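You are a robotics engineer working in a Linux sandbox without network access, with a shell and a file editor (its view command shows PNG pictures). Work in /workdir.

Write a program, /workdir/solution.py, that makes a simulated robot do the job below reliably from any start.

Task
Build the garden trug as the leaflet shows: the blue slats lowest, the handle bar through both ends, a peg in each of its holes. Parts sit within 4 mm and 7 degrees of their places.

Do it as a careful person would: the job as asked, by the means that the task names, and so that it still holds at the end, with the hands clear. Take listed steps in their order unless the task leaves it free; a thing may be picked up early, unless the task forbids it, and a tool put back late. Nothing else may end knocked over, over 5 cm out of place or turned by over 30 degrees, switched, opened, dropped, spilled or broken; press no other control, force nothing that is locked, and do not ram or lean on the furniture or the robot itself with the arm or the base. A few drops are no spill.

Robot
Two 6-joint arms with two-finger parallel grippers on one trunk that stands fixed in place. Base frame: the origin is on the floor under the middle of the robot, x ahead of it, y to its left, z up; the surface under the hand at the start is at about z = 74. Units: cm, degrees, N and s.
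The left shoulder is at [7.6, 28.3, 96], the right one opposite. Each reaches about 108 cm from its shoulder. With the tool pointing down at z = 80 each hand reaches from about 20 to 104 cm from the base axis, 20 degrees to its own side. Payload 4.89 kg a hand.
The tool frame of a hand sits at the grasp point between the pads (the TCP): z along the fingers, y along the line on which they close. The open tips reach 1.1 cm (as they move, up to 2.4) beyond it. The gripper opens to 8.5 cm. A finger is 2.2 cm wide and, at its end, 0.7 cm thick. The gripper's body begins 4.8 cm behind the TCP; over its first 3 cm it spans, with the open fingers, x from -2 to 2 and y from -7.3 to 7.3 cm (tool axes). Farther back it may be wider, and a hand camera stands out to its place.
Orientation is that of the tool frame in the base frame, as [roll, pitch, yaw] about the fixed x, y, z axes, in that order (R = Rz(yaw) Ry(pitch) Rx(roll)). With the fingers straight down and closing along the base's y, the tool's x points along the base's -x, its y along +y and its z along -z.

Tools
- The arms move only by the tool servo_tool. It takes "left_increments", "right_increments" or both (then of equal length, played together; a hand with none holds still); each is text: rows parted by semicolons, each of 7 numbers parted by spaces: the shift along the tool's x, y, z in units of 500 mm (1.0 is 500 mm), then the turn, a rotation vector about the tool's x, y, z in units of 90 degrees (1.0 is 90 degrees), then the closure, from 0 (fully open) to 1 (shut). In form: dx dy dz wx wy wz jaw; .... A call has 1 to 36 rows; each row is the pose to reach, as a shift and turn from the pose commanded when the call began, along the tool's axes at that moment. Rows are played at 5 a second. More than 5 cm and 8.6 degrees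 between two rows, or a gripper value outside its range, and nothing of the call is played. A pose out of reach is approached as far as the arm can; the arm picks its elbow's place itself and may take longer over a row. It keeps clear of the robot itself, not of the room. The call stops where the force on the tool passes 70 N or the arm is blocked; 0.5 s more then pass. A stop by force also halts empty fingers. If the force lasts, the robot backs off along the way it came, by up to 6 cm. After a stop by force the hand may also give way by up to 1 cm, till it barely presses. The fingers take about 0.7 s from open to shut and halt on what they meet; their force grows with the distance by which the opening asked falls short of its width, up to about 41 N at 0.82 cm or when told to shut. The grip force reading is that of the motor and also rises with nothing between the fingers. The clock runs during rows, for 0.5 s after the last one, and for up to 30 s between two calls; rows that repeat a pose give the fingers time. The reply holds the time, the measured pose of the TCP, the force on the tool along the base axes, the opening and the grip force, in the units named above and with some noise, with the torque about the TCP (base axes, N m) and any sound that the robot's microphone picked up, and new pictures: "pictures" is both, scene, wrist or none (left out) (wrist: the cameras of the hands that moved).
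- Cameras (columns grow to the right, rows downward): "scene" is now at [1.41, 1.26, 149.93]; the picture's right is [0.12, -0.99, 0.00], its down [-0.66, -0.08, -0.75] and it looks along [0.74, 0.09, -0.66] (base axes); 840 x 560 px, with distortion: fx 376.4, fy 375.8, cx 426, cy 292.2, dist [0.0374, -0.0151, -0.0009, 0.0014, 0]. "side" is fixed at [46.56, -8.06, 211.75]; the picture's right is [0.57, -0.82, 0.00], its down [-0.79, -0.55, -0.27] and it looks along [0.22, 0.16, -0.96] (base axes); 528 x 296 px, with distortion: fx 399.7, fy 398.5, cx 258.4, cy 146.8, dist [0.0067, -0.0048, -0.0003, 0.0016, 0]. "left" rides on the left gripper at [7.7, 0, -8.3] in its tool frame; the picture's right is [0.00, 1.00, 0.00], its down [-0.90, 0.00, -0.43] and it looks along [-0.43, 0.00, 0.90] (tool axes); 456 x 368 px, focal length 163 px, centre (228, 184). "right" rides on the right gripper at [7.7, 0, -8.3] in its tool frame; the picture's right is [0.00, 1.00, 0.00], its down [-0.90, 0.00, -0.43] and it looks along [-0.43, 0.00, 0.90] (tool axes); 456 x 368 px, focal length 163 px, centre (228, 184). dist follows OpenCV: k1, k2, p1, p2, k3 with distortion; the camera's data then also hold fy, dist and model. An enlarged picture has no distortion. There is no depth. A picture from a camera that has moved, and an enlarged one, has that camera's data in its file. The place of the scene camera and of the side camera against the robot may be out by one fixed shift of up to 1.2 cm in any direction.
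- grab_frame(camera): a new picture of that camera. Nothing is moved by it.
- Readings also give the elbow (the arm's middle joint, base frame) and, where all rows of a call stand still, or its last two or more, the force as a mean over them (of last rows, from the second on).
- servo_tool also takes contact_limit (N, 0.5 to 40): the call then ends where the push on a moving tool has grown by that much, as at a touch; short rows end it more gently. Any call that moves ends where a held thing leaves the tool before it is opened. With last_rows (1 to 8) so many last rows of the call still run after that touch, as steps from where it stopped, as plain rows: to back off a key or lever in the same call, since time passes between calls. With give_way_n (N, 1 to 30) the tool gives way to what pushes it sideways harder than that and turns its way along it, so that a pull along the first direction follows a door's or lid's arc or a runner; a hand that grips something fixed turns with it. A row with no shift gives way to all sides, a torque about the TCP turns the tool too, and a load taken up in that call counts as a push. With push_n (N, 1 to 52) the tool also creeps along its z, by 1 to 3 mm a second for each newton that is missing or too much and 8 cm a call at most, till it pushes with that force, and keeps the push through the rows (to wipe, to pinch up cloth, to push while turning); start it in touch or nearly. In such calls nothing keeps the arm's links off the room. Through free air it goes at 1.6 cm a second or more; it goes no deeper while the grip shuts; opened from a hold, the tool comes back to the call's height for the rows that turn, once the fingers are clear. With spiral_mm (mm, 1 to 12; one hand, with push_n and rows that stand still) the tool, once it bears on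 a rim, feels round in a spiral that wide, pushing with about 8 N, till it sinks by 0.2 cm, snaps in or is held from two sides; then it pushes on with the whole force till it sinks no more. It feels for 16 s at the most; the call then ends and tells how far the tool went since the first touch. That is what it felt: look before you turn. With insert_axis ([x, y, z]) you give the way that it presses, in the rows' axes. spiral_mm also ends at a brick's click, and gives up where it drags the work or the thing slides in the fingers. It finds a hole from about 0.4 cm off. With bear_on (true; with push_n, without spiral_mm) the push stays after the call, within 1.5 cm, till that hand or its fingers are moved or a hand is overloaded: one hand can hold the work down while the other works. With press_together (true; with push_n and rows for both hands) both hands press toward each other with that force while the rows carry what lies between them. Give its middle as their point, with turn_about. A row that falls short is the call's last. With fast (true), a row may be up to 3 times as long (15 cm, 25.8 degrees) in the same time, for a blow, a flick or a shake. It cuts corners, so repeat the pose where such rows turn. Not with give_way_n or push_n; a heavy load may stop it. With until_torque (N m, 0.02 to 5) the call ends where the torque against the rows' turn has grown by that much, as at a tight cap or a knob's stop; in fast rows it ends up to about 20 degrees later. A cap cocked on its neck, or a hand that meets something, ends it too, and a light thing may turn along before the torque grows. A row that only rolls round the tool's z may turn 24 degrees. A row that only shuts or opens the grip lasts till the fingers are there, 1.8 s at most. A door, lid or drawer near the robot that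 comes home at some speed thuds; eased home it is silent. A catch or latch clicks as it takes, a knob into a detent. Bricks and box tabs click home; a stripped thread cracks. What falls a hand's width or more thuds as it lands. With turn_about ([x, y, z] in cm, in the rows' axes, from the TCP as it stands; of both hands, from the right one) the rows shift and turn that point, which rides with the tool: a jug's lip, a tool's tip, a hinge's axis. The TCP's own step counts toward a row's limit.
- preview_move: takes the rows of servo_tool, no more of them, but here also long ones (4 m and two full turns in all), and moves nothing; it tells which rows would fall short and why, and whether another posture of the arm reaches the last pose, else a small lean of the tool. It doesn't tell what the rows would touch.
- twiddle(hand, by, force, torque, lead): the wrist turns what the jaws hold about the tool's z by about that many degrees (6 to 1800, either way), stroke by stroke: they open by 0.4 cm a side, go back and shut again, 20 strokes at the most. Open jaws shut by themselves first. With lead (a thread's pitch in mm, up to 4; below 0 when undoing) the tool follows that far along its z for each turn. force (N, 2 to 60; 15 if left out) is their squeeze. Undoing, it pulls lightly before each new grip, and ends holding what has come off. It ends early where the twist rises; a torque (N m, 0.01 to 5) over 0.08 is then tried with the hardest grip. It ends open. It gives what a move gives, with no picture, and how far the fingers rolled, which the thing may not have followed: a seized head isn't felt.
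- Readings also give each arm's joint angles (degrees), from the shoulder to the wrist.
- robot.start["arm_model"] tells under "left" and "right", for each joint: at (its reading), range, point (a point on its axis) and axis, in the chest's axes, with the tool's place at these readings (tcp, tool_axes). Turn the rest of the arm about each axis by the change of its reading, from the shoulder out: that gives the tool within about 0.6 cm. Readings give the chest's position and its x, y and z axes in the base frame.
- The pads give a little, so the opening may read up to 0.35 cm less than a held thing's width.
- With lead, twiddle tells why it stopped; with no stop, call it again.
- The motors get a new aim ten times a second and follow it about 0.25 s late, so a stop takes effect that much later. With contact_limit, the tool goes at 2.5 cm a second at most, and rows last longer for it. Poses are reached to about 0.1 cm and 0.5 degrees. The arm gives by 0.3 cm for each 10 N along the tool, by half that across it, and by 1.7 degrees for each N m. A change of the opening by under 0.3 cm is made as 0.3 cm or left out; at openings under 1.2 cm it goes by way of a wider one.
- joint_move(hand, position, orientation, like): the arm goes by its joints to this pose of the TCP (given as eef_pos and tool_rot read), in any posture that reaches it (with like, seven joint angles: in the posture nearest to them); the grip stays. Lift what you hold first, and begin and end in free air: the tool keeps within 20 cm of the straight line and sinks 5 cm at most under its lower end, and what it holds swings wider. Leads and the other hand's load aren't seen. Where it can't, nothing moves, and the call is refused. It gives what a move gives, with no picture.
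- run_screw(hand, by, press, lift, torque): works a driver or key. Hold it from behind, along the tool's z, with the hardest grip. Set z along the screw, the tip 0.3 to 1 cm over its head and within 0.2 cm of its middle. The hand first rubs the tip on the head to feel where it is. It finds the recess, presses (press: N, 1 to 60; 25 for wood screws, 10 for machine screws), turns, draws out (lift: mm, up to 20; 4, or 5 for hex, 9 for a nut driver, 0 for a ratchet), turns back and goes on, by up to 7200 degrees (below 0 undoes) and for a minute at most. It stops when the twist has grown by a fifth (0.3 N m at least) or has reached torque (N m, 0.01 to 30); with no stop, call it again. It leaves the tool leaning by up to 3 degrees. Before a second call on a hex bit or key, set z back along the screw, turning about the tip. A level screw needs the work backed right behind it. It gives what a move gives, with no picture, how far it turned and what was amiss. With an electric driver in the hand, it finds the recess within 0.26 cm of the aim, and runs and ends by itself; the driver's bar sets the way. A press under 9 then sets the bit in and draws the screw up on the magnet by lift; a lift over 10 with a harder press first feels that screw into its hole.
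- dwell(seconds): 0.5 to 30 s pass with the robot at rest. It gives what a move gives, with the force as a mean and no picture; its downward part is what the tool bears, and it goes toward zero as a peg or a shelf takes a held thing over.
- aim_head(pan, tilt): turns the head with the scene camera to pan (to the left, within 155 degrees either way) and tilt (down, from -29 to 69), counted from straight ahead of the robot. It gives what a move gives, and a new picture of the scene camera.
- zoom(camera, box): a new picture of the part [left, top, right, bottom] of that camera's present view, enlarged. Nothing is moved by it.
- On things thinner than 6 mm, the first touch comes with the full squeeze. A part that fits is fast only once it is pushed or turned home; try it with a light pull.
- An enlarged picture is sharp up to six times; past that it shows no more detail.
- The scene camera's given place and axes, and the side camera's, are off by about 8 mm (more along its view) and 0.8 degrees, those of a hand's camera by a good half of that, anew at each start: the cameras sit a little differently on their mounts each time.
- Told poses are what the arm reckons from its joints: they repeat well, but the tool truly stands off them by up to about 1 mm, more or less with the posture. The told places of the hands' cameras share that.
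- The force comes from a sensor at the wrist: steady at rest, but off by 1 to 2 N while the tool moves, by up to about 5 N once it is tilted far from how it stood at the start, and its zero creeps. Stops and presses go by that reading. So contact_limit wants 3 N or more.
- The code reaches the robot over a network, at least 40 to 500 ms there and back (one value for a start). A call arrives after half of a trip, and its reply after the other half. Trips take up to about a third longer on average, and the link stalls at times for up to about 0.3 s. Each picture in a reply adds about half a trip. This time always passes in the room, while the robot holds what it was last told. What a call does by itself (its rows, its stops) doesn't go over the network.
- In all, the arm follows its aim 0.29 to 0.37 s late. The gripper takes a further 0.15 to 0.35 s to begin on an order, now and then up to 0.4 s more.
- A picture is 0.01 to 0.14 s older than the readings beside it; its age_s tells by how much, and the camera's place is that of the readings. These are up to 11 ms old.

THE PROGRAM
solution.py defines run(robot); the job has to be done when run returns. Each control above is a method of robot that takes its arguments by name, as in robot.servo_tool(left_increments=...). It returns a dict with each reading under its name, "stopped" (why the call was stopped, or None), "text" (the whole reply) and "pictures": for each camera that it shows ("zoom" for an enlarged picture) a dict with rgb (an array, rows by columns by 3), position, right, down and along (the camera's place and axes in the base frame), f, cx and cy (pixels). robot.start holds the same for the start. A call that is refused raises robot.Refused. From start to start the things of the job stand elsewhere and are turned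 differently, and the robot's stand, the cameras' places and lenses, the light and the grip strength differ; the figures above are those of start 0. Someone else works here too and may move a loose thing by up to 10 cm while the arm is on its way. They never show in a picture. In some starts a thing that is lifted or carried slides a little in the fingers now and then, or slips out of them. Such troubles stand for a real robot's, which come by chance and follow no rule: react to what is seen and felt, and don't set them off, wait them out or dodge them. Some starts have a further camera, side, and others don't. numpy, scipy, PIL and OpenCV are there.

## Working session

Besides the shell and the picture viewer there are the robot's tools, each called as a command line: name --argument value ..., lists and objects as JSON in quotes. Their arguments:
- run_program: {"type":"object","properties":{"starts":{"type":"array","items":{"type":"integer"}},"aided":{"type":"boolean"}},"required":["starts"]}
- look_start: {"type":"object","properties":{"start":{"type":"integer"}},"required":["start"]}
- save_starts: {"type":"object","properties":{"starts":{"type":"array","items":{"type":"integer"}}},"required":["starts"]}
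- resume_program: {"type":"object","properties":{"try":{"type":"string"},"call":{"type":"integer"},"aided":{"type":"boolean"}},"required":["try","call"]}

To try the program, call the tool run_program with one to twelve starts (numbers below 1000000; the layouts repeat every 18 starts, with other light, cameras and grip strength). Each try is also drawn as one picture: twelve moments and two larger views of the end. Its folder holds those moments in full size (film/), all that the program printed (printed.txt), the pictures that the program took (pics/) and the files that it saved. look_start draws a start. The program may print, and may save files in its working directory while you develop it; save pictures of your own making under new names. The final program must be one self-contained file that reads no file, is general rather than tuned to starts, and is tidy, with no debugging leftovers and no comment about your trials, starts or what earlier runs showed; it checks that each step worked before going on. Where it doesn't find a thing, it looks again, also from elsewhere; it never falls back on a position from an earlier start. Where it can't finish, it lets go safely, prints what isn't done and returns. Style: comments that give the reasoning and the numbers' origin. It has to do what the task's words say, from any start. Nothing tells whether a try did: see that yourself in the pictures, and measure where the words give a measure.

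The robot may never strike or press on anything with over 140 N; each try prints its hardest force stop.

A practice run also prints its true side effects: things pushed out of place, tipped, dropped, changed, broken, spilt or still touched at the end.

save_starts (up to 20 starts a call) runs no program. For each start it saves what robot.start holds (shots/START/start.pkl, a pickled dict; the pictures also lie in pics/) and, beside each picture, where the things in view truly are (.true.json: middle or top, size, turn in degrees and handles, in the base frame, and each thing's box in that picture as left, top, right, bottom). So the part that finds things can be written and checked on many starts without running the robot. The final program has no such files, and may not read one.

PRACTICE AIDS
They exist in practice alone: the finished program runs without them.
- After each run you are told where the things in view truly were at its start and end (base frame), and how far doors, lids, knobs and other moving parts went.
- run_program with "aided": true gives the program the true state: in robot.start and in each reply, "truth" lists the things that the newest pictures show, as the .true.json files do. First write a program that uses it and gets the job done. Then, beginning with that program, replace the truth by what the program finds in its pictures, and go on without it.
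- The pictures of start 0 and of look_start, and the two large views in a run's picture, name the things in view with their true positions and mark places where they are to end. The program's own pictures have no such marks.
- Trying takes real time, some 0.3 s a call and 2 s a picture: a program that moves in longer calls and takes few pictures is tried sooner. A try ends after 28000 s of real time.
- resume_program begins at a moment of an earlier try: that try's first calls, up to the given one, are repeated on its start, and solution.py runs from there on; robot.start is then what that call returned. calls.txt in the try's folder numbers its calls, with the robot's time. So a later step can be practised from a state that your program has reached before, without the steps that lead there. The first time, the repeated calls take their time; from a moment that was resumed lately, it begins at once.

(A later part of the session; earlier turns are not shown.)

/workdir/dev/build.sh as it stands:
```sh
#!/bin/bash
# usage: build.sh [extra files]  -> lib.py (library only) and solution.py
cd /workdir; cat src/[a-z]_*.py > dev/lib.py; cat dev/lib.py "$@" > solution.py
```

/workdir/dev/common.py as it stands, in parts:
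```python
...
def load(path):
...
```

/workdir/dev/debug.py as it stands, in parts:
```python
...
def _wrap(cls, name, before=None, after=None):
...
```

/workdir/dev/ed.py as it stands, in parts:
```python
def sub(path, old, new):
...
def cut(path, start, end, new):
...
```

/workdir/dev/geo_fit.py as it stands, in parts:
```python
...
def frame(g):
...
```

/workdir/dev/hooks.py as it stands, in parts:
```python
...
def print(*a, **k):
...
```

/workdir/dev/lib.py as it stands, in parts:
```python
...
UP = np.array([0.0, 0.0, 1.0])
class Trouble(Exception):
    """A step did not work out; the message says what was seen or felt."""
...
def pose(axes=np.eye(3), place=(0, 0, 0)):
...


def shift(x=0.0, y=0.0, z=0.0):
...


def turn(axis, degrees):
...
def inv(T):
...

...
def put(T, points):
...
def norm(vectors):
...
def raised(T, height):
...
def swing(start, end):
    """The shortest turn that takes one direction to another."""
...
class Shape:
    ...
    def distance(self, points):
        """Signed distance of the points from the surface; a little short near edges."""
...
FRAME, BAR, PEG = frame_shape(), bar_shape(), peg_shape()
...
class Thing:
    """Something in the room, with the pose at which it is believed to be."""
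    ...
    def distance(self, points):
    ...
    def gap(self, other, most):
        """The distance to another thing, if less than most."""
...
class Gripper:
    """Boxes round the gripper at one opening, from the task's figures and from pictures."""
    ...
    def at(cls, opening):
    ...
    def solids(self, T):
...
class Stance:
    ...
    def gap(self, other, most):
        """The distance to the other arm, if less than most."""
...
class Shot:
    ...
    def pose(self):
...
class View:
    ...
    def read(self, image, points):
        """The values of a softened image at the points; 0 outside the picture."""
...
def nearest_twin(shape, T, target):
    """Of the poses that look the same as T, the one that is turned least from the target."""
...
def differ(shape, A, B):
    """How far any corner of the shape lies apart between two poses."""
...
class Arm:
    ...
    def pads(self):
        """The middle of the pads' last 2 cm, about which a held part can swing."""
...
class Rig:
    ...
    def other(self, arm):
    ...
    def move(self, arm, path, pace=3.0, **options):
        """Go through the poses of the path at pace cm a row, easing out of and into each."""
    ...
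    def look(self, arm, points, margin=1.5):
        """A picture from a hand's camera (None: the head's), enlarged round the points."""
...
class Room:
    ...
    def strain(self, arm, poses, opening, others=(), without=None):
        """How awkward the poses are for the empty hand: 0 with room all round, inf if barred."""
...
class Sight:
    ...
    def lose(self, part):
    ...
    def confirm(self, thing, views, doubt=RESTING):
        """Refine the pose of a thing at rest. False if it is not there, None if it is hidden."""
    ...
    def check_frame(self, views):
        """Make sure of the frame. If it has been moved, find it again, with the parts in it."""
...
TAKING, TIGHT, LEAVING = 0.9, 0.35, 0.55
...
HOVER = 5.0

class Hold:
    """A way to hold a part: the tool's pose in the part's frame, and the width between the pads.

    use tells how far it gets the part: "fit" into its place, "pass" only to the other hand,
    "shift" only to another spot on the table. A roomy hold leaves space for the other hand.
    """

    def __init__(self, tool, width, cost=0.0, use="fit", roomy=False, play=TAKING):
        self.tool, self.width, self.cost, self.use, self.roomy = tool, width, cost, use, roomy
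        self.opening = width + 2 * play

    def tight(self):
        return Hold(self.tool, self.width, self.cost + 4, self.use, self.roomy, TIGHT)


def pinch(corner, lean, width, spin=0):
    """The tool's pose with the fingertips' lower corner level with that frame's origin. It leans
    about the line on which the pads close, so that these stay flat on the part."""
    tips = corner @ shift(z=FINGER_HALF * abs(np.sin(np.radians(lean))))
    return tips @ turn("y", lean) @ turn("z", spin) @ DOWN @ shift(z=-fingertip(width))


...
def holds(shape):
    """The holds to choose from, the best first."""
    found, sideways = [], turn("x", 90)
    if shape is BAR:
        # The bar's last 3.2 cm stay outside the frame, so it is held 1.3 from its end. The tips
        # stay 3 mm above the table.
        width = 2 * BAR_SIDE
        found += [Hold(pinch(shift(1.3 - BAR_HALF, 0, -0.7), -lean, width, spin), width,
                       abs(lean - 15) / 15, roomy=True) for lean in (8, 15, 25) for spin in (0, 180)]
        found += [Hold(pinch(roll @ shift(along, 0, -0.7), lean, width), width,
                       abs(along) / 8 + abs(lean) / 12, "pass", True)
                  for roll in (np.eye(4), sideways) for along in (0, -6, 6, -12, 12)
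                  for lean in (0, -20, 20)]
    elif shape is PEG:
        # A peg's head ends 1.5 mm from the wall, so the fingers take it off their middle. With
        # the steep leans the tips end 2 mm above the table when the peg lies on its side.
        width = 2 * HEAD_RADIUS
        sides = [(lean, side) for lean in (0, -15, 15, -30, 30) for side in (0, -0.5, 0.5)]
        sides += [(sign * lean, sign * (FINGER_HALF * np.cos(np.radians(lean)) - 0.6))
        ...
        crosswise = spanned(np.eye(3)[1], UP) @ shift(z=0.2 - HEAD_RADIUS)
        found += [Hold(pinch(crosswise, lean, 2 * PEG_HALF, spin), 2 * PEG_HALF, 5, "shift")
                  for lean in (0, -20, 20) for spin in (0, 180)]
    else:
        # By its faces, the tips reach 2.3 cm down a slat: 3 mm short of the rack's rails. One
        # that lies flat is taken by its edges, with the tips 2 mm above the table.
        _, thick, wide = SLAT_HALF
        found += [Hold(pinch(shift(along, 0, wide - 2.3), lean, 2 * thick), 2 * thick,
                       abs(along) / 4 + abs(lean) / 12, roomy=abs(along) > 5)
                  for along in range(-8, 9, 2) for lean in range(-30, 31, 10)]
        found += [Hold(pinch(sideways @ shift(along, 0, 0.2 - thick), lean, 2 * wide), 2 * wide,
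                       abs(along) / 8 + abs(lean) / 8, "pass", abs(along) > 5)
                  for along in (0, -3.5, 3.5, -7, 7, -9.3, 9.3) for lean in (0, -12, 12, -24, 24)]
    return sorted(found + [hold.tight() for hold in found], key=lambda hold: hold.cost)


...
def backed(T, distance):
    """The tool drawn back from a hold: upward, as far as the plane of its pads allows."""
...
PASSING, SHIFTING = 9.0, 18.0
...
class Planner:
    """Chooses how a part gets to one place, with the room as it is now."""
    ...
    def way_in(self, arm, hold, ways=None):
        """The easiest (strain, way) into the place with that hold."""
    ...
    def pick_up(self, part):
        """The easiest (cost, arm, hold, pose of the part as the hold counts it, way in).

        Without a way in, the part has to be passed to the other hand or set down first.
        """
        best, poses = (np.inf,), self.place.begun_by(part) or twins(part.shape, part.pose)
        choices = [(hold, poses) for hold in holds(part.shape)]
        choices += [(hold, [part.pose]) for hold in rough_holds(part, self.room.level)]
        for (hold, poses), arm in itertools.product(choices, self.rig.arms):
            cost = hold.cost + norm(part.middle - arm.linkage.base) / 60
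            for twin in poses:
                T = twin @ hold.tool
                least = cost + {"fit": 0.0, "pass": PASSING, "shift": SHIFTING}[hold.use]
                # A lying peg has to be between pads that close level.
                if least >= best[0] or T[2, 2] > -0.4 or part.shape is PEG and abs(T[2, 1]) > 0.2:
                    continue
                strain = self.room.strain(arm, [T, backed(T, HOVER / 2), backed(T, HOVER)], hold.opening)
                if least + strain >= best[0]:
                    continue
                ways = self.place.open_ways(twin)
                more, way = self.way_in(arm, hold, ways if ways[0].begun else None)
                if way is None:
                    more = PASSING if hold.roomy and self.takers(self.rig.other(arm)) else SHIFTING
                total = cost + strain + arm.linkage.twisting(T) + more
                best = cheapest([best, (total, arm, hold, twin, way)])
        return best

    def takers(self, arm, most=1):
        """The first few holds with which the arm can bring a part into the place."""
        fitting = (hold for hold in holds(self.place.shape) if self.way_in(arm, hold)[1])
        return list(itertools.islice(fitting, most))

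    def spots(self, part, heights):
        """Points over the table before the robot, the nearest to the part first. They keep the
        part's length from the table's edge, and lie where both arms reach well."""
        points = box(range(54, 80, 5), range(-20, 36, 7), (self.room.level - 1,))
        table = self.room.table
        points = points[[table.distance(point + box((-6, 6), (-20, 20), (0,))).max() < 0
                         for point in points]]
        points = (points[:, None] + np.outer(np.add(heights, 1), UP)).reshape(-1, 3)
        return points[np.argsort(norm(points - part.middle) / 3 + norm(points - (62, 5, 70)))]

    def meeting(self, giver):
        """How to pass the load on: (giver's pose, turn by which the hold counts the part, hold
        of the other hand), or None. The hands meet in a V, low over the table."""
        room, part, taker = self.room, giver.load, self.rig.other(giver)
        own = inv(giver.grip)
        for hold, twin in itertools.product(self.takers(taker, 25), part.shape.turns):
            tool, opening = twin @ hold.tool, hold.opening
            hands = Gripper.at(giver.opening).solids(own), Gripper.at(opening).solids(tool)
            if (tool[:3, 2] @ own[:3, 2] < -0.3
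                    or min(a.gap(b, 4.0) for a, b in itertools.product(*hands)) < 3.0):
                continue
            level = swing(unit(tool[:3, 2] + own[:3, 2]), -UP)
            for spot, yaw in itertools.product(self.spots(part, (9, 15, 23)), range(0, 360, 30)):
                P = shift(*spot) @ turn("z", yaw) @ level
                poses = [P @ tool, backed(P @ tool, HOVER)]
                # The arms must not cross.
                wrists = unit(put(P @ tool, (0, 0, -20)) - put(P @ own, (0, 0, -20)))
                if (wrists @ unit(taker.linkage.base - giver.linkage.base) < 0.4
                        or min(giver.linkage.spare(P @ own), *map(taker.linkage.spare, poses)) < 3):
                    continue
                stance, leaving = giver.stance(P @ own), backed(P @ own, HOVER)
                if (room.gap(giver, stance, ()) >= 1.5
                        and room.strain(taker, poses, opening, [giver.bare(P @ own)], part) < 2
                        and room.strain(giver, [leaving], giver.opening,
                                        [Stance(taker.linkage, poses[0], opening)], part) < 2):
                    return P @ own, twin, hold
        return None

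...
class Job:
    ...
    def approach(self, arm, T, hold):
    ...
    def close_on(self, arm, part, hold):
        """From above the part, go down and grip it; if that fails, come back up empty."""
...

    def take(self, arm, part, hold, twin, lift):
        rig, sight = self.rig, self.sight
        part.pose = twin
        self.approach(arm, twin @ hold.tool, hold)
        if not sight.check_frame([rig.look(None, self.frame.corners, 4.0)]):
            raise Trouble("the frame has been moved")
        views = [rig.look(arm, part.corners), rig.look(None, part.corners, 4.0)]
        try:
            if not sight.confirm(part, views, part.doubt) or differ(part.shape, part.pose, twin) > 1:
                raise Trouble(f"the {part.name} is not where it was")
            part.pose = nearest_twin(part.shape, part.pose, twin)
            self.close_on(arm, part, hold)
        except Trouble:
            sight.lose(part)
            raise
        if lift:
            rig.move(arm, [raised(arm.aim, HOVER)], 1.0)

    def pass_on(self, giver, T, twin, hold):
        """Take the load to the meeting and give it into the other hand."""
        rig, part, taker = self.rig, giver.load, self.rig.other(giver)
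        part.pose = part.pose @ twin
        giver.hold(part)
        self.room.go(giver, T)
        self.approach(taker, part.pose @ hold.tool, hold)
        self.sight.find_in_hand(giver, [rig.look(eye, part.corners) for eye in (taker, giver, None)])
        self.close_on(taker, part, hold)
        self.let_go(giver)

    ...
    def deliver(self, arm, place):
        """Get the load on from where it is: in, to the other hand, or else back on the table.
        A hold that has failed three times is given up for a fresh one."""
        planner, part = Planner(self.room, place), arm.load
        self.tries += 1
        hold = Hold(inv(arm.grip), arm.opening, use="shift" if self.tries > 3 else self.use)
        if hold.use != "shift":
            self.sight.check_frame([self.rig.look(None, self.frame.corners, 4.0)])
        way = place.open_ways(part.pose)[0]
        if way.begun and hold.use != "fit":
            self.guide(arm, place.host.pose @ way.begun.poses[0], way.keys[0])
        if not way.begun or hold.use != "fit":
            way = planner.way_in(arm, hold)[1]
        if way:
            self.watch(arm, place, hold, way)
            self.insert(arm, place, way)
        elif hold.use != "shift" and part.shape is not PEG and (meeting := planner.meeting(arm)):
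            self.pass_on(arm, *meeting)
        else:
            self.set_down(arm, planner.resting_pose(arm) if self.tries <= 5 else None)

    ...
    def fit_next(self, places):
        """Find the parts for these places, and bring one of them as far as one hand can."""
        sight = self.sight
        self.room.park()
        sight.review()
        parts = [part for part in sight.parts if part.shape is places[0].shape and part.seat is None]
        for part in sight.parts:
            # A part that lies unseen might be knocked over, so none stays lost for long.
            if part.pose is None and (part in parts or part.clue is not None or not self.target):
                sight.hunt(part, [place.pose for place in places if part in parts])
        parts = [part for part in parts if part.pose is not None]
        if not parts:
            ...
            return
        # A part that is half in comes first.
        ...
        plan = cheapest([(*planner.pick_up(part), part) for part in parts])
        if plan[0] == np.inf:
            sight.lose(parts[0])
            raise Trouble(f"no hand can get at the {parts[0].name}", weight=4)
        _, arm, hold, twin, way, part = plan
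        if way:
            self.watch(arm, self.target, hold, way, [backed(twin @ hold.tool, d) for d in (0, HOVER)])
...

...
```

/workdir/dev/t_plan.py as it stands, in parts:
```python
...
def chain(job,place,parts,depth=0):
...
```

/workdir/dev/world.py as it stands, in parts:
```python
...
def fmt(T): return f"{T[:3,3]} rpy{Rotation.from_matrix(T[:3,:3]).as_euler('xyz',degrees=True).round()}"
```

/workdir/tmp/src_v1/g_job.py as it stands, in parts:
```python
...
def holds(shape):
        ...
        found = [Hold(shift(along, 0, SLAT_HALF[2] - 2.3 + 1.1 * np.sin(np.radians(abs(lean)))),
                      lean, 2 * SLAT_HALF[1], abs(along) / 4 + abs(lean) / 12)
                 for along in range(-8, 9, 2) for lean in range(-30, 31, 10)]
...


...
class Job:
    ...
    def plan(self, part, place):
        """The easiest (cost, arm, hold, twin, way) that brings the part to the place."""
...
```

```bash
cd /workdir; ls dev; cat dev/t_lost.py; cat dev/debug.py; cat dev/hooks.py; cat dev/ed.py; cat dev/t_plan.py
```

```text
build.sh
cal0.py
cal1.py
collect1.py
colstat.py
common.py
debug.py
ed.py
explore1.py
geo_fit.py
geo_fit2.py
hooks.py
lg.sh
lib.py
only_bar.py
replay.py
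servo_test.py
show.sh
stack.py
t_a.py
t_b.py
t_body.py
t_c.py
t_dbg.py
t_det.py
t_h.py
t_i.py
t_lost.py
t_mask.py
t_plan.py
t_r4.py
t_route.py
t_routes.py
t_show.py
world.py
from t_plan import *
rng=np.random.default_rng(int(sys.argv[1]))
for n in map(int,sys.argv[2:]):
    job=world(n);out=[];t0=time.time()
    while places:=job.open_places():
        place=places[0]
        parts=[p for p in job.sight.parts if p.shape is place.shape and p.pose is not None and p.seat is None]
        if not parts: break
        part=parts[0];m=part.middle
        for _ in range(500):
            f=rng.random();xy=(m*(1-f)+place.pose[:3,3]*f)[:2]+rng.normal(size=2)*4
            if part.shape is PEG: part.pose=shift(*xy,74.8)@turn('z',rng.random()*360)@turn('y',90)
            else: part.pose=shift(*xy,75 if part.shape is BAR else 74.45)@turn('z',90+rng.normal()*20)@turn('x',90)
            if all(part.gap(t,0.1)>0.05 for t in job.room.things if t is not part): break
        where=part.middle[:2].round().tolist()+[(t.name,round(float(part.gap(t,4)),1),int((np.degrees(np.arctan2(*part.pose[1::-1,2 if part.shape is PEG else 0]))-heading(t.pose))%180)) for t in job.room.things if t is not part and part.gap(t,4)<4];txt,part=chain(job,place,[part]);out.append(txt+(str(where) if 'NO' in txt or 'LOOP' in txt else ''))
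        part.pose=place.pose;job.note_seat(part,place)
    print(n,[o for o in out if 'NO' in o or 'LOOP' in o],round(time.time()-t0),flush=True)


# ======================= development only =======================
import time as _time, pickle as _pickle, traceback as _tb, os as _os
np.set_printoptions(precision=2, suppress=True, linewidth=200)
_D = dict(n=0, truth={}, calls=0, t=0.0, job=None, cpu=_time.process_time())
import builtins as _b
_LOG = open('log.txt', 'w')
def _log(*a):
    _b.print(f"[{_D['calls']:3d} {_D['t']:5.0f}s]", *a, flush=True, file=_LOG)
    if a[0] == '>>>' or _os.getcwd().startswith('/workdir/tmp'): _b.print(f"[{_D['calls']:3d}]", *a)
def _overlay(v, things, others, h=420):
    k = h / v.size[1]
    im = cv2.resize(np.ascontiguousarray(v.picture['rgb'][:, :, ::-1]).astype(np.uint8), None, fx=k, fy=k, interpolation=cv2.INTER_CUBIC if k > 1 else cv2.INTER_AREA)
    for t in things:
        i = t.shape.edges_seen(put(inv(t.pose), v.shot.pose[:3, 3])); X = put(t.pose, t.shape.points[i] + .02 * (t.shape.face_a[i] + t.shape.face_b[i]))
        if not len(X): continue
        X = X[v.shows(X, [o for o in (*things, *others) if o is not t])]
        for u in v.project(X)[0]: cv2.circle(im, tuple(np.round(((u + .5) * k - .5) * 8).astype(int)), 5, (255, 0, 255) if t.shape is FRAME else (255, 255, 0), -1, cv2.LINE_AA, 3)
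    return im
def _save(tag, views, things, others):
    _D['n'] += 1
    ims = [_overlay(v, things, others) for v in views]
    rows = [np.hstack(ims[r:r + 3]) for r in range(0, len(ims), 3)]; w = max(r.shape[1] for r in rows)
    name = f"o{_D['n']:03d}_{tag}.jpg"
    cv2.imwrite(name, np.vstack([np.pad(r, ((0, 0), (0, w - r.shape[1]), (0, 0))) for r in rows]), [cv2.IMWRITE_JPEG_QUALITY, 88]); return name
def _fmt(T): return f"{T[:3,3]} rpy{Rotation.from_matrix(T[:3,:3]).as_euler('xyz',degrees=True).round(1)}"
_fit0 = fit
def fit(views, things, unknowns, others, *a, **k):
    import sys
    before = [t.pose.copy() for t in things]
    r = _fit0(views, things, unknowns, others, *a, **k)
    who = sys._getframe(1).f_code.co_name
    moved = [differ(t.shape, b, t.pose) for t, b in zip(things, before)]
    quiet = who == 'confirm' and all(v.shot.camera.name == 'scene' for v in views) and moved[0] < 0.3 and r[things[0]] > 0.8
    if not quiet and who != 'best_fit':
        name = _save(who, views, things, others)
        _log(' fit', name, ' | '.join(f"{t.name} {r[t]:.2f} d{m:.2f} {_fmt(t.pose) if who!='measure' else ''}" for t, m in zip(things, moved)))
    return r
def _wrap(cls, name, before=None, after=None):
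    f = getattr(cls, name)
    def g(self, *a, **k):
        if before: before(self, *a, **k)
        t0 = _time.process_time(); r = f(self, *a, **k)
        if after: after(self, r, _time.process_time() - t0, *a, **k)
        return r
    setattr(cls, name, g)
class _Robot:
    def __init__(self, r): self.r, self.start, self.Refused = r, r.start, r.Refused; self.see(r.start)
    def see(self, rep):
        _D['t'] = rep.get('time', _D['t']); _D['last'] = rep
        if rep.get('truth'): _D['truth'] = rep['truth']
    def __getattr__(self, n):
        f = getattr(self.r, n)
        def g(**k):
            _D['calls'] += 1; rep = f(**k); self.see(rep)
            if rep.get('stopped'): _log('  STOP', n, rep['stopped'], [(h, rep[h + '_wrist_force'], rep[h + '_width']) for h in HANDS])
            for line in rep.get('text', '').split('\n'):
                if any(w in line.lower() for w in ('sound', 'heard', 'thud', 'click', 'short', 'microphone')): _log('  TEXT', line)
            return rep
        return g
def _cal(s, r, dt):
    _log('calibrated', [(c.name, between(np.eye(4), c.error)) for c in (s.rig.head, *[a.camera for a in s.rig.arms])], 'level', round(s.room.level, 3))
_wrap(Sight, 'calibrate', after=_cal)

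class _P(_pickle.Pickler):
    def persistent_id(self, o):
        if isinstance(o, Shape):
            for n, v in globals().items():
                if v is o: return ('shape', n)
        if isinstance(o, type) and globals().get(o.__name__) is o: return ('shape', o.__name__)
        if isinstance(o, _Robot): return ('robot', {k: v for k, v in o.start.items()})
def _dump(tag, **extra):
    _D['dumps'] = _D.get('dumps', 0) + 1
    if _D['dumps'] > 14: return
    for v in extra.get('views', ()): v.masks = None; v.__dict__.pop('rgb', None)
    import sys, types
    m = sys.modules.setdefault(__name__, types.ModuleType(__name__))
    for n, v in list(globals().items()):
        if isinstance(v, type) and not hasattr(m, n): setattr(m, n, v)
    try:
        with open(f"d{_D['calls']:04d}_{tag}.pkl", 'wb') as f: _P(f).dump(dict(job=_D['job'], **extra))
    except Exception as e: _log('dump failed', repr(e))
def _plan(s, r, dt, part):
    _log('plan', part.name, part.middle, '->', s.place.pose[:3, 3], f'{r[0]:.2f}', *((r[1].name, r[2].use, _fmt(r[2].tool), 'direct' if r[4] else 'INDIRECT') if len(r) > 2 else ()), f'cpu {dt:.1f}')
_wrap(Planner, 'pick_up', after=_plan)
_wrap(Planner, 'meeting', after=lambda s, r, dt, g: _log('meeting', r and (_fmt(r[0]), _fmt(r[2].tool)), f'cpu {dt:.1f}'))
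_wrap(Planner, 'resting_pose', after=lambda s, r, dt, g: _log('resting', r is not None and _fmt(r), f'cpu {dt:.1f}'))
_wrap(Room, 'outlook', after=lambda s, r, dt, arm, *a, **k: _log('outlook' if r else 'NO VIEW', arm.name, _fmt(arm.pose), f'cpu {dt:.1f}'))
def _meas(s, r, dt, arm, place):
    _log('  measured', (inv(place.pose) @ nearest_twin(place.shape, arm.load.pose, place.pose))[:3, 3], 'F', arm.force, 'w', arm.opening)
_wrap(Job, 'measure', after=_meas)
_wrap(Job, 'close_on', after=lambda s, r, dt, arm, *a: _log('took', arm.name, arm.opening, arm.force))
_wrap(Job, 'guide', after=lambda s, r, dt, arm, goal, *a, **k: _log('  guided', between(goal, arm.load.pose), arm.force))
_wrap(Job, 'note_seat', after=lambda s, r, dt, part, place: r and _log('SEATED', part.name, between(place.pose, part.pose)))
_wrap(Room, 'route', after=lambda s, r, dt, arm, goal, *a, **k: (dt > 3 or r is None or arm.load) and _log('  route', arm.name, None if r is None else [T[:3, 3].round().tolist() for T in r], f'cpu {dt:.1f}'))
def _bf(s, r, dt, thing, starts, views, *a, **k):
    import sys
    who = sys._getframe(2).f_code.co_name
    if who == 'recognise': _log('   cand', round(r, 2), _fmt(thing.pose))
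    elif dt > 1.0 or r < 0.8 or who == 'take_stock': _log('  best_fit', who, thing.name, round(r, 2), _fmt(thing.pose), _save(who, views, [thing], s.room.things), f'cpu {dt:.1f}')
_wrap(Sight, 'best_fit', after=_bf)
_wrap(Search, 'lack', after=lambda s, r, dt, T: r > 0.08 and _log('   lack', s.shape.colour, round(r, 3), T[:3, 3]))
def _rec(s, r, dt, part, views, spot, hints):
    _log('RECOGNISE', part.name, np.array(spot), part.pose is not None and _fmt(part.pose), _save('recognise', views, [part] if part.pose is not None else [], s.room.things), f'cpu {dt:.1f}')
_wrap(Sight, 'recognise', before=lambda s, part, views, spot, hints: _dump('rec', part=part, views=views, spot=spot, hints=hints), after=_rec)
_wrap(Job, '__init__', after=lambda s, *a: _D.update(job=s))
_wrap(Room, 'route', after=lambda s, r, dt, arm, goal, *a, **k: r is None and _dump('route', arm=arm, goal=goal))
_wrap(Planner, 'pick_up', after=lambda s, r, dt, part: r[0] > 17 and _dump('pick', part=part, place=s.place))
_wrap(Sight, 'lose', before=lambda s, part: _log('lose', part.name, _fmt(part.pose)))
def print(*a, **k):
    import sys
    _log('>>>', *a)
    e = sys.exc_info()[1]
    if e is not None and not isinstance(e, Trouble): _log('>>>', _tb.format_exc()[-900:])
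_run0 = run
def run(robot):
    try: _run0(_Robot(robot))
    except Exception: print(_tb.format_exc()[-700:])
    _log('cpu', round(_time.process_time() - _D['cpu']))
def sub(path, old, new):
    path='/workdir/src/'+[f for f in __import__('os').listdir('/workdir/src') if f.startswith(path)][0] if len(path)==1 else path
    s=open(path).read(); assert s.count(old)==1,(path,old,s.count(old)); open(path,'w').write(s.replace(old,new))
def cut(path, start, end, new):
    path='/workdir/src/'+[f for f in __import__('os').listdir('/workdir/src') if f.startswith(path)][0] if len(path)==1 else path
    s=open(path).read(); assert s.count(start)==1,(path,start,s.count(start)); i=s.index(start); j=s.index(end,i) if end else len(s)
    open(path,'w').write(s[:i]+new+s[j:])
from world import *
def carry(job,arm,part,hold,twin):
    part.pose=twin;arm.pose=arm.aim=twin@hold.tool;arm.opening=hold.width;arm.hold(part)
def chain(job,place,parts,depth=0):
    pl=Planner(job.room,place);plan=cheapest([(*pl.pick_up(p),p) for p in parts])
    if plan[0]==np.inf: return 'NOPICK',parts[0]
    cost,arm,hold,twin,way,part=plan;txt=f'{cost:.0f}{arm.name[0]}'
    if way: return txt,part
    carry(job,arm,part,hold,twin)
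    if hold.use!='shift' and part.shape is not PEG and (m:=pl.meeting(arm)):
        arm.load=None;arm.pose=arm.aim=arm.rest;return txt+'>pass',part
    T=pl.resting_pose(arm);arm.load=None;arm.pose=arm.aim=arm.rest
    if T is None: return txt+'>NOREST',part
    part.pose=T@arm.grip
    return txt+'>rest>'+(chain(job,place,[part],depth+1)[0] if depth<2 else 'LOOP'),part
if __name__=='__main__':
  for n in map(int,sys.argv[1:]):
    job=world(n);out=[];t0=time.time()
    while places:=job.open_places():
        place=places[0]
        parts=[p for p in job.sight.parts if p.shape is place.shape and p.pose is not None and p.seat is None]
        if not parts: break
        txt,part=chain(job,place,parts);out.append(txt)
        part.pose=place.pose;job.note_seat(part,place)
    print(n,job.frame.pose[:2,3],round(heading(job.frame.pose)),out,round(time.time()-t0),flush=True)
```

```bash
cd /workdir/dev; cat world.py; ./build.sh; (PYTHONPATH=. python3 t_lost.py 2 9 15 > ../tmp/l1.txt 2>&1 &  PYTHONPATH=. python3 t_lost.py 1 0 1 2 3 > ../tmp/l2.txt 2>&1; wait); cat ../tmp/l1.txt ../tmp/l2.txt
```

```text
"""Offline worlds from the saved truths."""
import sys; sys.path.insert(0,'/workdir/dev')
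from lib import *
import pickle,json,glob,time
np.set_printoptions(precision=1,suppress=True,linewidth=180)
class R:
    class Refused(Exception): pass
def world(n):
    r=R();r.start=pickle.load(open(f'/workdir/shots/{n}/start.pkl','rb'));job=Job(r);s,room=job.sight,job.room
    th={}
    for f in glob.glob(f'/workdir/shots/{n}/pics/*.true.json'):
        for t in json.load(open(f))['things']: th[(t['name'],*t['centre'])]=t
    th=list(th.values());at=lambda t,z:shift(*t['centre'][:2],z)@turn('z',t['yaw'])
    sl=sorted([t for t in th if t['name']=='side slat'],key=lambda t:t['centre'][0]);bx=sl[0]['centre'][0];ys=sorted(t['centre'][1] for t in sl)
    room.table=Thing('table',Shape([box((bx-28,bx+42),(ys[0]-35,ys[-1]+37),(-3,0))],step=10),shift(z=74))
    s.enter(s.frame,at([t for t in th if t['name']=='trug frame'][0],74))
    for p,t in zip([p for p in s.parts if 'slat' in p.name],sl):
        s.enter(p,at(t,76.5));room.things.append(Thing('rack',RACK,at(t,74)))
    s.enter(job.bar,at([t for t in th if t['name']=='handle bar'][0],75))
    for p,t in zip(s.parts[5:],[t for t in th if t['name']=='locking peg']): s.enter(p,at(t,76.5))
    s.enter(s.block,shift(bx-8.7,ys[0]+2.5,74)@turn('z',90))
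    s.enter(s.leaflet,shift(max(bx+15,s.frame.pose[0,3]+13),s.frame.pose[1,3]+3,74)@turn('z',-90))
    for a in job.rig.arms: a.pose=a.aim=a.rest
    return job

class U(pickle.Unpickler):
    def persistent_load(s,p):
        if p[0]=='shape': return globals()[p[1]]
        r=R();r.start=p[1];return r
def undump(f): return U(open(glob.glob('/workdir/runs/'+f+'*.pkl')[0],'rb')).load()
def fmt(T): return f"{T[:3,3]} rpy{Rotation.from_matrix(T[:3,:3]).as_euler('xyz',degrees=True).round()}"
Traceback (most recent call last):
  File "/workdir/dev/t_lost.py", line 1, in <module>
    from t_plan import *
  File "/workdir/dev/t_plan.py", line 1, in <module>
    from world import *
  File "/workdir/dev/world.py", line 3, in <module>
    from lib import *
  File "/workdir/dev/lib.py", line 14, in <module>
    import cv2
ModuleNotFoundError: No module named 'cv2'
Traceback (most recent call last):
  File "/workdir/dev/t_lost.py", line 1, in <module>
    from t_plan import *
  File "/workdir/dev/t_plan.py", line 1, in <module>
    from world import *
  File "/workdir/dev/world.py", line 3, in <module>
    from lib import *
  File "/workdir/dev/lib.py", line 14, in <module>
    import cv2
ModuleNotFoundError: No module named 'cv2'
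```

```bash
cd /workdir/dev; cat > t_m.py <<'E'
from t_plan import *
import lib
m0=Planner.meeting
def meeting(self,giver):
    t=time.time();r=m0(self,giver)
    if r is None:
        taker=self.rig.other(giver);own=inv(giver.grip)
        tk=self.takers(taker,25)
        print('meeting None',giver.name,giver.load.name,'own',fmt(own),'takers',len(tk),round(time.time()-t,1))
        for h in tk[:25]: print('    ',fmt(h.tool),round(h.cost,1),round(h.opening,1))
    return r
Planner.meeting=meeting
sys.argv=['',2,9,15]
exec(open('t_lost.py').read())
E
python3 t_m.py 2>&1 | head -80
```

```text
meeting None left blue slat own [ 9.3 -1.9 -0. ] rpy[ 90.   0. 180.] takers 0 0.0
meeting None right blue slat own [ 7.  -1.9  0. ] rpy[ 90.   0. 180.] takers 2 0.1
     [-2.8  0.   2.2] rpy[180. -30. 180.] 3.5 2.7
     [-2.8  0.   2.2] rpy[180. -30. 180.] 7.5 1.6
meeting None right blue slat own [ 7.  -1.9  0. ] rpy[ 90.   0. 180.] takers 2 0.1
     [-2.8  0.   2.2] rpy[180. -30. 180.] 3.5 2.7
     [-2.8  0.   2.2] rpy[180. -30. 180.] 7.5 1.6
meeting None left plain slat own [ 9.7 -2.1  0. ] rpy[  90.    0. -168.] takers 0 0.0
meeting None left bar own [-12.   -1.6  -0. ] rpy[ 90.   0. 180.] takers 0 0.0
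9 ["21l>rest>12r>rest>12r>rest>LOOP[84.0, 48.0, ('rack', 1.4, 2)]", "NOPICK[84.0, 13.0, ('frame', 0.1, 179), ('rack', 3.1, 6), ('peg', 2.3, 45), ('block', 2.7, 6)]", "NOPICK[102.0, 40.0, ('frame', 3.9, 170), ('rack', 4.0, 177), ('leaflet', 0.5, 177)]", "NOPICK[85.0, -5.0, ('rack', 1.2, 155), ('block', 1.2, 155)]"] 4
meeting None left blue slat own [-7.  -1.9  0. ] rpy[ 90.   0. 180.] takers 2 0.1
     [-2.8  0.   2.2] rpy[180. -30. 180.] 3.5 2.7
     [-2.8  0.   2.2] rpy[180. -30. 180.] 7.5 1.6
meeting None left blue slat own [ 7.  -1.9  0. ] rpy[ 90.   0. 180.] takers 2 0.1
     [-2.8  0.   2.2] rpy[180. -30. 180.] 3.5 2.7
     [-2.8  0.   2.2] rpy[180. -30. 180.] 7.5 1.6
meeting None left blue slat own [ 7.  -1.9  0. ] rpy[ 90.   0. 180.] takers 2 0.1
     [-2.8  0.   2.2] rpy[180. -30. 180.] 3.5 2.7
     [-2.8  0.   2.2] rpy[180. -30. 180.] 7.5 1.6
15 ["12l>rest>12l>rest>12l>rest>LOOP[76.0, 39.0, ('rack', 0.6, 146), ('bar', 3.3, 146)]"] 4
```

```bash
cd /workdir/dev; cat > t_m.py <<'E'
from t_plan import *
import collections
m0=Planner.meeting
def meeting(self,giver):
    t=time.time();r=m0(self,giver)
    if r is None:
        room, part, taker = self.room, giver.load, self.rig.other(giver)
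        own = inv(giver.grip);c=collections.Counter()
        for hold, twin in itertools.product(self.takers(taker, 25), part.shape.turns):
            tool, opening = twin @ hold.tool, hold.opening
            hands = Gripper.at(giver.opening).solids(own), Gripper.at(opening).solids(tool)
            print('   ',fmt(tool),round(tool[:3, 2] @ own[:3, 2],2),[round(a.gap(b, 4.0),1) for a, b in itertools.product(*hands)])
        print('meeting None',giver.name,giver.load.name,'own',fmt(own))
    return r
Planner.meeting=meeting
sys.argv=['',2,9]
exec(open('t_lost.py').read())
E
python3 t_m.py 2>&1 | head -30
```

```text
meeting None left blue slat own [ 9.3 -1.9 -0. ] rpy[ 90.   0. 180.]
    [-2.8  0.   2.2] rpy[180. -30. 180.] 0.0 [np.float64(2.0), 4.0, np.float64(4.0), 4.0]
    [-2.8 -0.  -2.2] rpy[  0.  30. 180.] -0.0 [np.float64(2.0), 4.0, np.float64(4.0), 4.0]
    [ 2.8  0.  -2.2] rpy[ 0. 30.  0.] -0.0 [np.float64(1.1), np.float64(4.0), np.float64(4.0), 4.0]
    [ 2.8 -0.   2.2] rpy[180. -30.  -0.] 0.0 [np.float64(1.1), np.float64(4.0), np.float64(4.0), 4.0]
    [-2.8  0.   2.2] rpy[180. -30. 180.] 0.0 [np.float64(2.0), 4.0, np.float64(4.0), 4.0]
    [-2.8 -0.  -2.2] rpy[  0.  30. 180.] -0.0 [np.float64(2.0), 4.0, np.float64(4.0), 4.0]
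    [ 2.8  0.  -2.2] rpy[ 0. 30.  0.] -0.0 [np.float64(1.2), np.float64(4.0), np.float64(4.0), 4.0]
    [ 2.8 -0.   2.2] rpy[180. -30.  -0.] 0.0 [np.float64(1.2), np.float64(4.0), np.float64(4.0), 4.0]
meeting None right blue slat own [ 7.  -1.9  0. ] rpy[ 90.   0. 180.]
    [-2.8  0.   2.2] rpy[180. -30. 180.] 0.0 [np.float64(2.0), 4.0, np.float64(4.0), 4.0]
    [-2.8 -0.  -2.2] rpy[  0.  30. 180.] -0.0 [np.float64(2.0), 4.0, np.float64(4.0), 4.0]
    [ 2.8  0.  -2.2] rpy[ 0. 30.  0.] -0.0 [np.float64(1.1), np.float64(4.0), np.float64(4.0), 4.0]
    [ 2.8 -0.   2.2] rpy[180. -30.  -0.] 0.0 [np.float64(1.1), np.float64(4.0), np.float64(4.0), 4.0]
    [-2.8  0.   2.2] rpy[180. -30. 180.] 0.0 [np.float64(2.0), 4.0, np.float64(4.0), 4.0]
    [-2.8 -0.  -2.2] rpy[  0.  30. 180.] -0.0 [np.float64(2.0), 4.0, np.float64(4.0), 4.0]
    [ 2.8  0.  -2.2] rpy[ 0. 30.  0.] -0.0 [np.float64(1.2), np.float64(4.0), np.float64(4.0), 4.0]
    [ 2.8 -0.   2.2] rpy[180. -30.  -0.] 0.0 [np.float64(1.2), np.float64(4.0), np.float64(4.0), 4.0]
meeting None right blue slat own [ 7.  -1.9  0. ] rpy[ 90.   0. 180.]
meeting None left plain slat own [ 9.7 -2.1  0. ] rpy[  90.    0. -168.]
meeting None left bar own [-12.   -1.6  -0. ] rpy[ 90.   0. 180.]
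9 ["21l>rest>12r>rest>12r>rest>LOOP[84.0, 48.0, ('rack', 1.4, 2)]", "NOPICK[84.0, 13.0, ('frame', 0.1, 179), ('rack', 3.1, 6), ('peg', 2.3, 45), ('block', 2.7, 6)]", "NOPICK[102.0, 40.0, ('frame', 3.9, 170), ('rack', 4.0, 177), ('leaflet', 0.5, 177)]", "NOPICK[85.0, -5.0, ('rack', 1.2, 155), ('block', 1.2, 155)]"] 4
```

```bash
cd /workdir/dev; cat > e1.py <<'E'
from ed import *
cut('g','class Hold:','def pinch(','''class Hold:
    """A way to hold a part: the tool's pose in the part's frame, and the width between the pads.

    use tells how far it gets the part: "fit" into its place, "pass" only to the other hand,
    "shift" only to another spot on the table.
    """

    def __init__(self, tool, width, cost=0.0, use="fit", play=TAKING):
        self.tool, self.width, self.cost, self.use = tool, width, cost, use
        self.opening = width + 2 * play

    def tight(self):
        return Hold(self.tool, self.width, self.cost + 4, self.use, TIGHT)


''')
sub('g','''abs(lean - 15) / 15, roomy=True) for lean''','''abs(lean - 15) / 15) for lean''')
sub('g','''abs(along) / 8 + abs(lean) / 12, "pass", True)''','''abs(along) / 8 + abs(lean) / 12, "pass")''')
sub('g','''abs(along) / 4 + abs(lean) / 12, roomy=abs(along) > 5)''','''abs(along) / 4 + abs(lean) / 12)''')
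sub('g','''"pass", abs(along) > 5)''','''"pass")''')
sub('g','''more = PASSING if hold.roomy and self.takers(self.rig.other(arm)) else SHIFTING''','''more = PASSING if any(self.partners(arm, hold)) else SHIFTING''')
cut('g','    def takers(','    def spots(','''    def partners(self, giver, own):
        """With the part in the giver's own hold: (turn by which a hold counts the part, hold) for
        each way in which the other hand can take it over, 3 cm clear, and bring it in."""
        if own.use == "shift" or self.place.shape is PEG:
            return
        taker, hand = self.rig.other(giver), Gripper.at(own.width).solids(own.tool)
        fitting = (hold for hold in holds(self.place.shape) if self.way_in(taker, hold)[1])
        for hold in itertools.islice(fitting, 25):
            for twin in self.place.shape.turns:
                tool = twin @ hold.tool
                pairs = itertools.product(hand, Gripper.at(hold.opening).solids(tool))
                if tool[:3, 2] @ own.tool[:3, 2] > -0.3 and all(a.gap(b, 4) >= 3 for a, b in pairs):
                    yield twin, hold

''')
cut('g','    def meeting(','            level = swing(','''    def meeting(self, giver, held):
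        """How to pass the load on: (giver's pose, turn by which the hold counts the part, hold
        of the other hand), or None. The hands meet in a V, low over the table."""
        room, part, taker, own = self.room, giver.load, self.rig.other(giver), held.tool
        for twin, hold in self.partners(giver, held):
            tool, opening = twin @ hold.tool, hold.opening
''')
sub('h','''elif hold.use != "shift" and part.shape is not PEG and (meeting := planner.meeting(arm)):''','''elif meeting := planner.meeting(arm, hold):''')
sub('/workdir/dev/t_plan.py',"if hold.use!='shift' and part.shape is not PEG and (m:=pl.meeting(arm)):","if (m:=pl.meeting(arm,hold)):")
sub('/workdir/dev/debug.py',"_wrap(Planner, 'meeting', after=lambda s, r, dt, g:","_wrap(Planner, 'meeting', after=lambda s, r, dt, *g:")
E
python3 t_plan.py 0 1 2 3 4 5 6 7 8 > ../tmp/p0a.txt & python3 t_plan.py 9 10 11 12 13 14 15 16 17 > ../tmp/p0b.txt; wait
python3 e1.py; ./build.sh
python3 t_plan.py 0 1 2 3 4 5 6 7 8 > ../tmp/p1a.txt & python3 t_plan.py 9 10 11 12 13 14 15 16 17 > ../tmp/p1b.txt; wait; cat ../tmp/p0?.txt; echo; cat ../tmp/p1?.txt
```

```text
0 [80.7 17.1] -92 ['4l', '5l', '4l', '6r', '2l', '6l', '9l'] 11
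1 [86.  20.8] -112 ['5l', '7l', '5l', '14r>pass', '3r', '5l', '5r'] 18
2 [72.5 21.5] -92 ['4l', '5l', '4l', '4l', '3r', '4l', '5r'] 19
3 [81.8  5.7] -75 ['5l', '5r', '5l', '4r', '3l', '5r', '6l'] 22
4 [73.1 17.5] -93 ['4l', '5l', '4l', '4r', '2l', '5l', '5l'] 16
5 [78.7 16.1] -87 ['4l', '5l', '4l', '5r', '3l', '4l', '6l'] 19
6 [79.1 22. ] -90 ['4l', '5l', '4l', '7l', '3l', '6l', '5r'] 12
7 [74.  12.6] -93 ['4l', '4r', '4l', '4r', '3r', '4l', '6r'] 18
8 [75.9 13.6] -107 ['4l', '5r', '4l', '4r', '2l', '4l', '4r'] 25
9 [91.1 17.6] -83 ['12l', '14r>pass', '10l', '16r>pass', '3l', '7r', '5l'] 26
10 [82.   9.3] 96 ['5l', '5r', '5l', '5r', '3r', '5r', '20r>rest>4l'] 27
11 [85.4 22.2] -89 ['5l', '5l', '4l', '8l', '3l', '6r', '4l'] 21
12 [74. 20.] -90 ['4l', '5l', '4l', '5l', '2l', '4l', '6l'] 15
13 [83.3 21.3] -92 ['5l', '7l', '4l', '10r', '3l', '7l', '5r'] 9
14 [86.4 22. ] -101 ['5l', '7l', '5l', '14r>pass', '4r', '4l', '5l'] 22
15 [79.5 10.9] -90 ['5l', '5r', '4l', '5r', '3r', '4l', '6r'] 16
16 [82.1 15.6] -76 ['4l', '6l', '4l', '7r', '2l', '6r', '5l'] 23
17 [79.8  9.3] -89 ['4l', '5r', '4l', '4r', '3l', '4r', '4l'] 27

0 [80.7 17.1] -92 ['4l', '5l', '4l', '6r', '2l', '6l', '9l'] 15
1 [86.  20.8] -112 ['5l', '7l', '5l', '14r>pass', '3r', '5l', '5r'] 25
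2 [72.5 21.5] -92 ['4l', '5l', '4l', '4l', '3r', '4l', '5r'] 21
3 [81.8  5.7] -75 ['5l', '5r', '5l', '4r', '3l', '5r', '6l'] 28
4 [73.1 17.5] -93 ['4l', '5l', '4l', '4r', '2l', '5l', '5l'] 20
5 [78.7 16.1] -87 ['4l', '5l', '4l', '5r', '3l', '4l', '6l'] 24
6 [79.1 22. ] -90 ['4l', '5l', '4l', '7l', '3l', '6l', '5r'] 18
7 [74.  12.6] -93 ['4l', '4r', '4l', '4r', '3r', '4l', '6r'] 22
8 [75.9 13.6] -107 ['4l', '5r', '4l', '4r', '2l', '4l', '4r'] 30
9 [91.1 17.6] -83 ['12l', '14r>pass', '10l', '16r>pass', '3l', '7r', '5l'] 27
10 [82.   9.3] 96 ['5l', '5r', '5l', '5r', '3r', '5r', '20r>rest>4l'] 33
11 [85.4 22.2] -89 ['5l', '5l', '4l', '8l', '3l', '6r', '4l'] 25
12 [74. 20.] -90 ['4l', '5l', '4l', '5l', '2l', '4l', '6l'] 18
13 [83.3 21.3] -92 ['5l', '7l', '4l', '10r', '3l', '7l', '5r'] 17
14 [86.4 22. ] -101 ['5l', '7l', '5l', '14r>pass', '4r', '4l', '5l'] 31
15 [79.5 10.9] -90 ['5l', '5r', '4l', '5r', '3r', '4l', '6r'] 23
16 [82.1 15.6] -76 ['4l', '6l', '4l', '7r', '2l', '6r', '5l'] 31
17 [79.8  9.3] -89 ['4l', '5r', '4l', '4r', '3l', '4r', '4l'] 36Traceback (most recent call last):
  File "/workdir/dev/e1.py", line 47, in <module>
    sub('/workdir/dev/debug.py',"_wrap(Planner, 'meeting', after=lambda s, r, dt, g:","_wrap(Planner, 'meeting', after=lambda s, r, dt, *g:")
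    ~~~^^^^^^^^^^^^^^^^^^^^^^^^^^^^^^^^^^^^^^^^^^^^^^^^^^^^^^^^^^^^^^^^^^^^^^^^^^^^^^^^^^^^^^^^^^^^^^^^^^^^^^^^^^^^^^^^^^^^^^^^^^^^^^^^^^^^^^
  File "/workdir/dev/ed.py", line 3, in sub
    s=open(path).read(); assert s.count(old)==1,(path,old,s.count(old)); open(path,'w').write(s.replace(old,new))
                                ^^^^^^^^^^^^^^^
AssertionError: ('/workdir/dev/debug.py', "_wrap(Planner, 'meeting', after=lambda s, r, dt, g:", 0)
```

```bash
cd /workdir/dev; grep -n "meeting" debug.py hooks.py t_plan.py; ls -la debug.py hooks.py
```

```text
hooks.py:4:_wrap(Planner, 'meeting', after=lambda s, r, dt, g: _log('meeting', r and (_fmt(r[0]), _fmt(r[2].tool)), f'cpu {dt:.1f}'))
t_plan.py:10:    if (m:=pl.meeting(arm,hold)):
-rw-r--r-- 1 agent agent 4590 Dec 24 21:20 debug.py
-rw-r--r-- 1 agent agent 3016 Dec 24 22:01 hooks.py
```

```bash
cd /workdir/dev; cat > e2.py <<'E'
from ed import *
sub('/workdir/dev/hooks.py',"_wrap(Planner, 'meeting', after=lambda s, r, dt, g:","_wrap(Planner, 'meeting', after=lambda s, r, dt, *g:")
sub('g','''    def partners(self, giver, own):''','''    def drag(self, part):
        """For a part that lies too close to something for the fingers to get round it: (arm,
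        hold with the shut fingers on its top, step that draws it into the open), or None."""
        room, steps = self.room, []
        others = [thing for thing in room.things if thing is not part]
        for angle, length in itertools.product(np.radians(range(0, 360, 20)), (2.5, 5, 8)):
            step = length * np.array([np.cos(angle), np.sin(angle), 0])
            stages = [Thing(part.name, part.shape, shift(*share * step) @ part.pose)
                      for share in np.linspace(0, 1, 6)]
            gaps = np.array([[stage.gap(thing, 4.0) for thing in others] for stage in stages])
            # Drawn across its axis, a peg rolls out from under the fingers.
            rolls = part.shape is PEG and norm(np.cross(step, part.pose[:3, 2])) > 1.4
            if (not rolls and (gaps >= np.minimum(gaps[0], 0.5) - 0.05).all()
                    and room.table.distance(stages[-1].corners * (1, 1, 0) + room.table.middle * UP).max() < 0):
                steps.append((length / 5 - gaps[-1].min(), step))
        column = put(part.pose, part.shape.pieces[0].mean(0)) + np.outer(np.arange(0, 3, 0.05), UP)
        top = shift(*column[part.distance(column) < 0][-1])
        for _, step in sorted(steps, key=lambda option: option[0])[:12]:
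            for lean, arm, yaw in itertools.product((0, 15, 30), self.rig.arms, range(0, 360, 15)):
                T = pinch(top @ turn("z", yaw), lean, 0)
                poses = [shift(*share * step) @ backed(T, height)
                         for share in (0, 0.5, 1) for height in (0, HOVER)]
                if room.strain(arm, poses, 0, without=part) < 3:
                    return arm, Hold(inv(part.pose) @ T, 0, play=0), step
        return None

    def partners(self, giver, own):''')
cut('h','    def take(self','    def pass_on(','''    def reach_for(self, arm, part, hold, twin):
        """Bring the hand over the part, and make sure that all is still as it was."""
        rig, sight = self.rig, self.sight
        part.pose = twin
        self.approach(arm, twin @ hold.tool, hold)
        if not sight.check_frame([rig.look(None, self.frame.corners, 4.0)]):
            raise Trouble("the frame has been moved")
        views = [rig.look(arm, part.corners), rig.look(None, part.corners, 4.0)]
        if not sight.confirm(part, views, part.doubt) or differ(part.shape, part.pose, twin) > 1:
            sight.lose(part)
            raise Trouble(f"the {part.name} is not where it was")
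        part.pose = nearest_twin(part.shape, part.pose, twin)

    def take(self, arm, part, hold, twin, lift):
        self.reach_for(arm, part, hold, twin)
        try:
            self.close_on(arm, part, hold)
        except Trouble:
            self.sight.lose(part)
            raise
        if lift:
            self.rig.move(arm, [raised(arm.aim, HOVER)], 1.0)

    def draw_out(self, part, arm, hold, step):
        """Slide a part over the table under the shut fingertips."""
        rig = self.rig
        self.reach_for(arm, part, hold, part.pose)
        T, part.pose = part.pose @ hold.tool, shift(*step) @ part.pose
        self.sight.lose(part)
        rig.move(arm, [backed(T, 1)], 1.0)
        rig.move(arm, [backed(T, -0.3)], 0.3, contact_limit=3.0)
        rig.move(arm, [shift(*step) @ arm.aim], 0.4, push_n=4.0)
        rig.move(arm, [backed(arm.aim, HOVER)], 1.0)

''')
sub('h','''        if plan[0] == np.inf:
            sight.lose(parts[0])
''','''        if plan[0] == np.inf:
            if drag := planner.drag(parts[0]):
                return self.draw_out(parts[0], *drag)
            sight.lose(parts[0])
''')
sub('/workdir/dev/t_plan.py',"""    if plan[0]==np.inf: return 'NOPICK',parts[0]
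""","""    if plan[0]==np.inf:
        t=time.time();d=pl.drag(parts[0])
        if not d or depth>2: return 'NOPICK',parts[0]
        parts[0].pose=shift(*d[2])@parts[0].pose
        return f'DRAG{d[2][:2]} {time.time()-t:.0f}s>'+chain(job,place,parts[:1],depth+1)[0],parts[0]
""")
sub('/workdir/dev/t_lost.py',"print(n,[o for o in out if 'NO' in o or 'LOOP' in o]","print(n,[o for o in out if 'NO' in o or 'LOOP' in o or 'DRAG' in o]")
E
python3 e2.py; ./build.sh; (timeout 560 python3 t_lost.py 2 9 10 11 12 13 14 15 16 17 > ../tmp/l1.txt 2>&1 &  timeout 560 python3 t_lost.py 1 0 1 2 3 4 5 6 7 8 > ../tmp/l2.txt 2>&1; wait); cat ../tmp/l1.txt ../tmp/l2.txt
```

```text
9 ["DRAG[-1.2  2.2] 0s>DRAG[-0.4  2.5] 0s>DRAG[-0.4  2.5] 0s>27l>rest>LOOP[84.0, 13.0, ('frame', 0.1, 179), ('rack', 3.1, 6), ('peg', 2.3, 45), ('block', 2.7, 6)]", "DRAG[-1.9  1.6] 0s>DRAG[0.4 2.5] 0s>DRAG[-0.4 -2.5] 0s>NOPICK[102.0, 40.0, ('frame', 3.9, 170), ('rack', 4.0, 177), ('leaflet', 0.5, 177)]", "DRAG[-0.4 -2.5] 0s>DRAG[-0.9 -4.9] 0s>22r>rest>LOOP[85.0, -5.0, ('rack', 1.2, 155), ('block', 1.2, 155)]"] 8
10 ["NOPICK[75.0, -12.0, ('rack', 0.6, 47), ('block', 0.5, 47)]"] 3
11 ['DRAG[-0.4 -2.5] 0s>28l>rest>11r>pass', 'DRAG[1.3 2.2] 0s>DRAG[-0.4 -2.5] 0s>23r>pass', "NOPICK[84.0, 9.0, ('frame', 0.1, 108), ('blue slat', 3.6, 108), ('blue slat', 3.2, 108), ('rack', 3.0, 109), ('rack', 3.5, 109)]"] 6
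12 ['DRAG[2.3 0.9] 0s>25l>rest>6r'] 4
13 [] 4
14 ["NOPICK[96.0, 26.0, ('frame', 0.2, 4), ('blue slat', 1.3, 4), ('leaflet', 0.6, 173)]"] 5
15 [] 4
16 ['DRAG[0.9 4.9] 0s>6l'] 6
17 [] 2
0 ['DRAG[ 3.8 -3.2] 0s>24r>rest>5l', "DRAG[0.4 2.5] 0s>DRAG[0.4 2.5] 0s>30l>rest>LOOP[90.0, 6.0, ('frame', 1.6, 139), ('blue slat', 3.0, 139), ('leaflet', 2.7, 137)]"] 6
1 [] 5
2 ['DRAG[1.3 2.2] 0s>DRAG[-0.4 -2.5] 0s>17l>pass'] 4
3 [] 5
4 ["NOPICK[75.0, 32.0, ('frame', 0.5, 65), ('blue slat', 2.1, 65)]"] 5
5 ['DRAG[-1.2  2.2] 0s>13l>pass', 'DRAG[-4.   6.9] 0s>11l>pass'] 6
6 ["DRAG[1.9 1.6] 0s>DRAG[-1.9 -1.6] 0s>DRAG[1.9 1.6] 0s>NOPICK[89.0, 11.0, ('frame', 1.4, 99), ('blue slat', 2.2, 99), ('peg', 3.9, 47), ('leaflet', 2.8, 99)]"] 6
7 [] 3
8 [] 3
```

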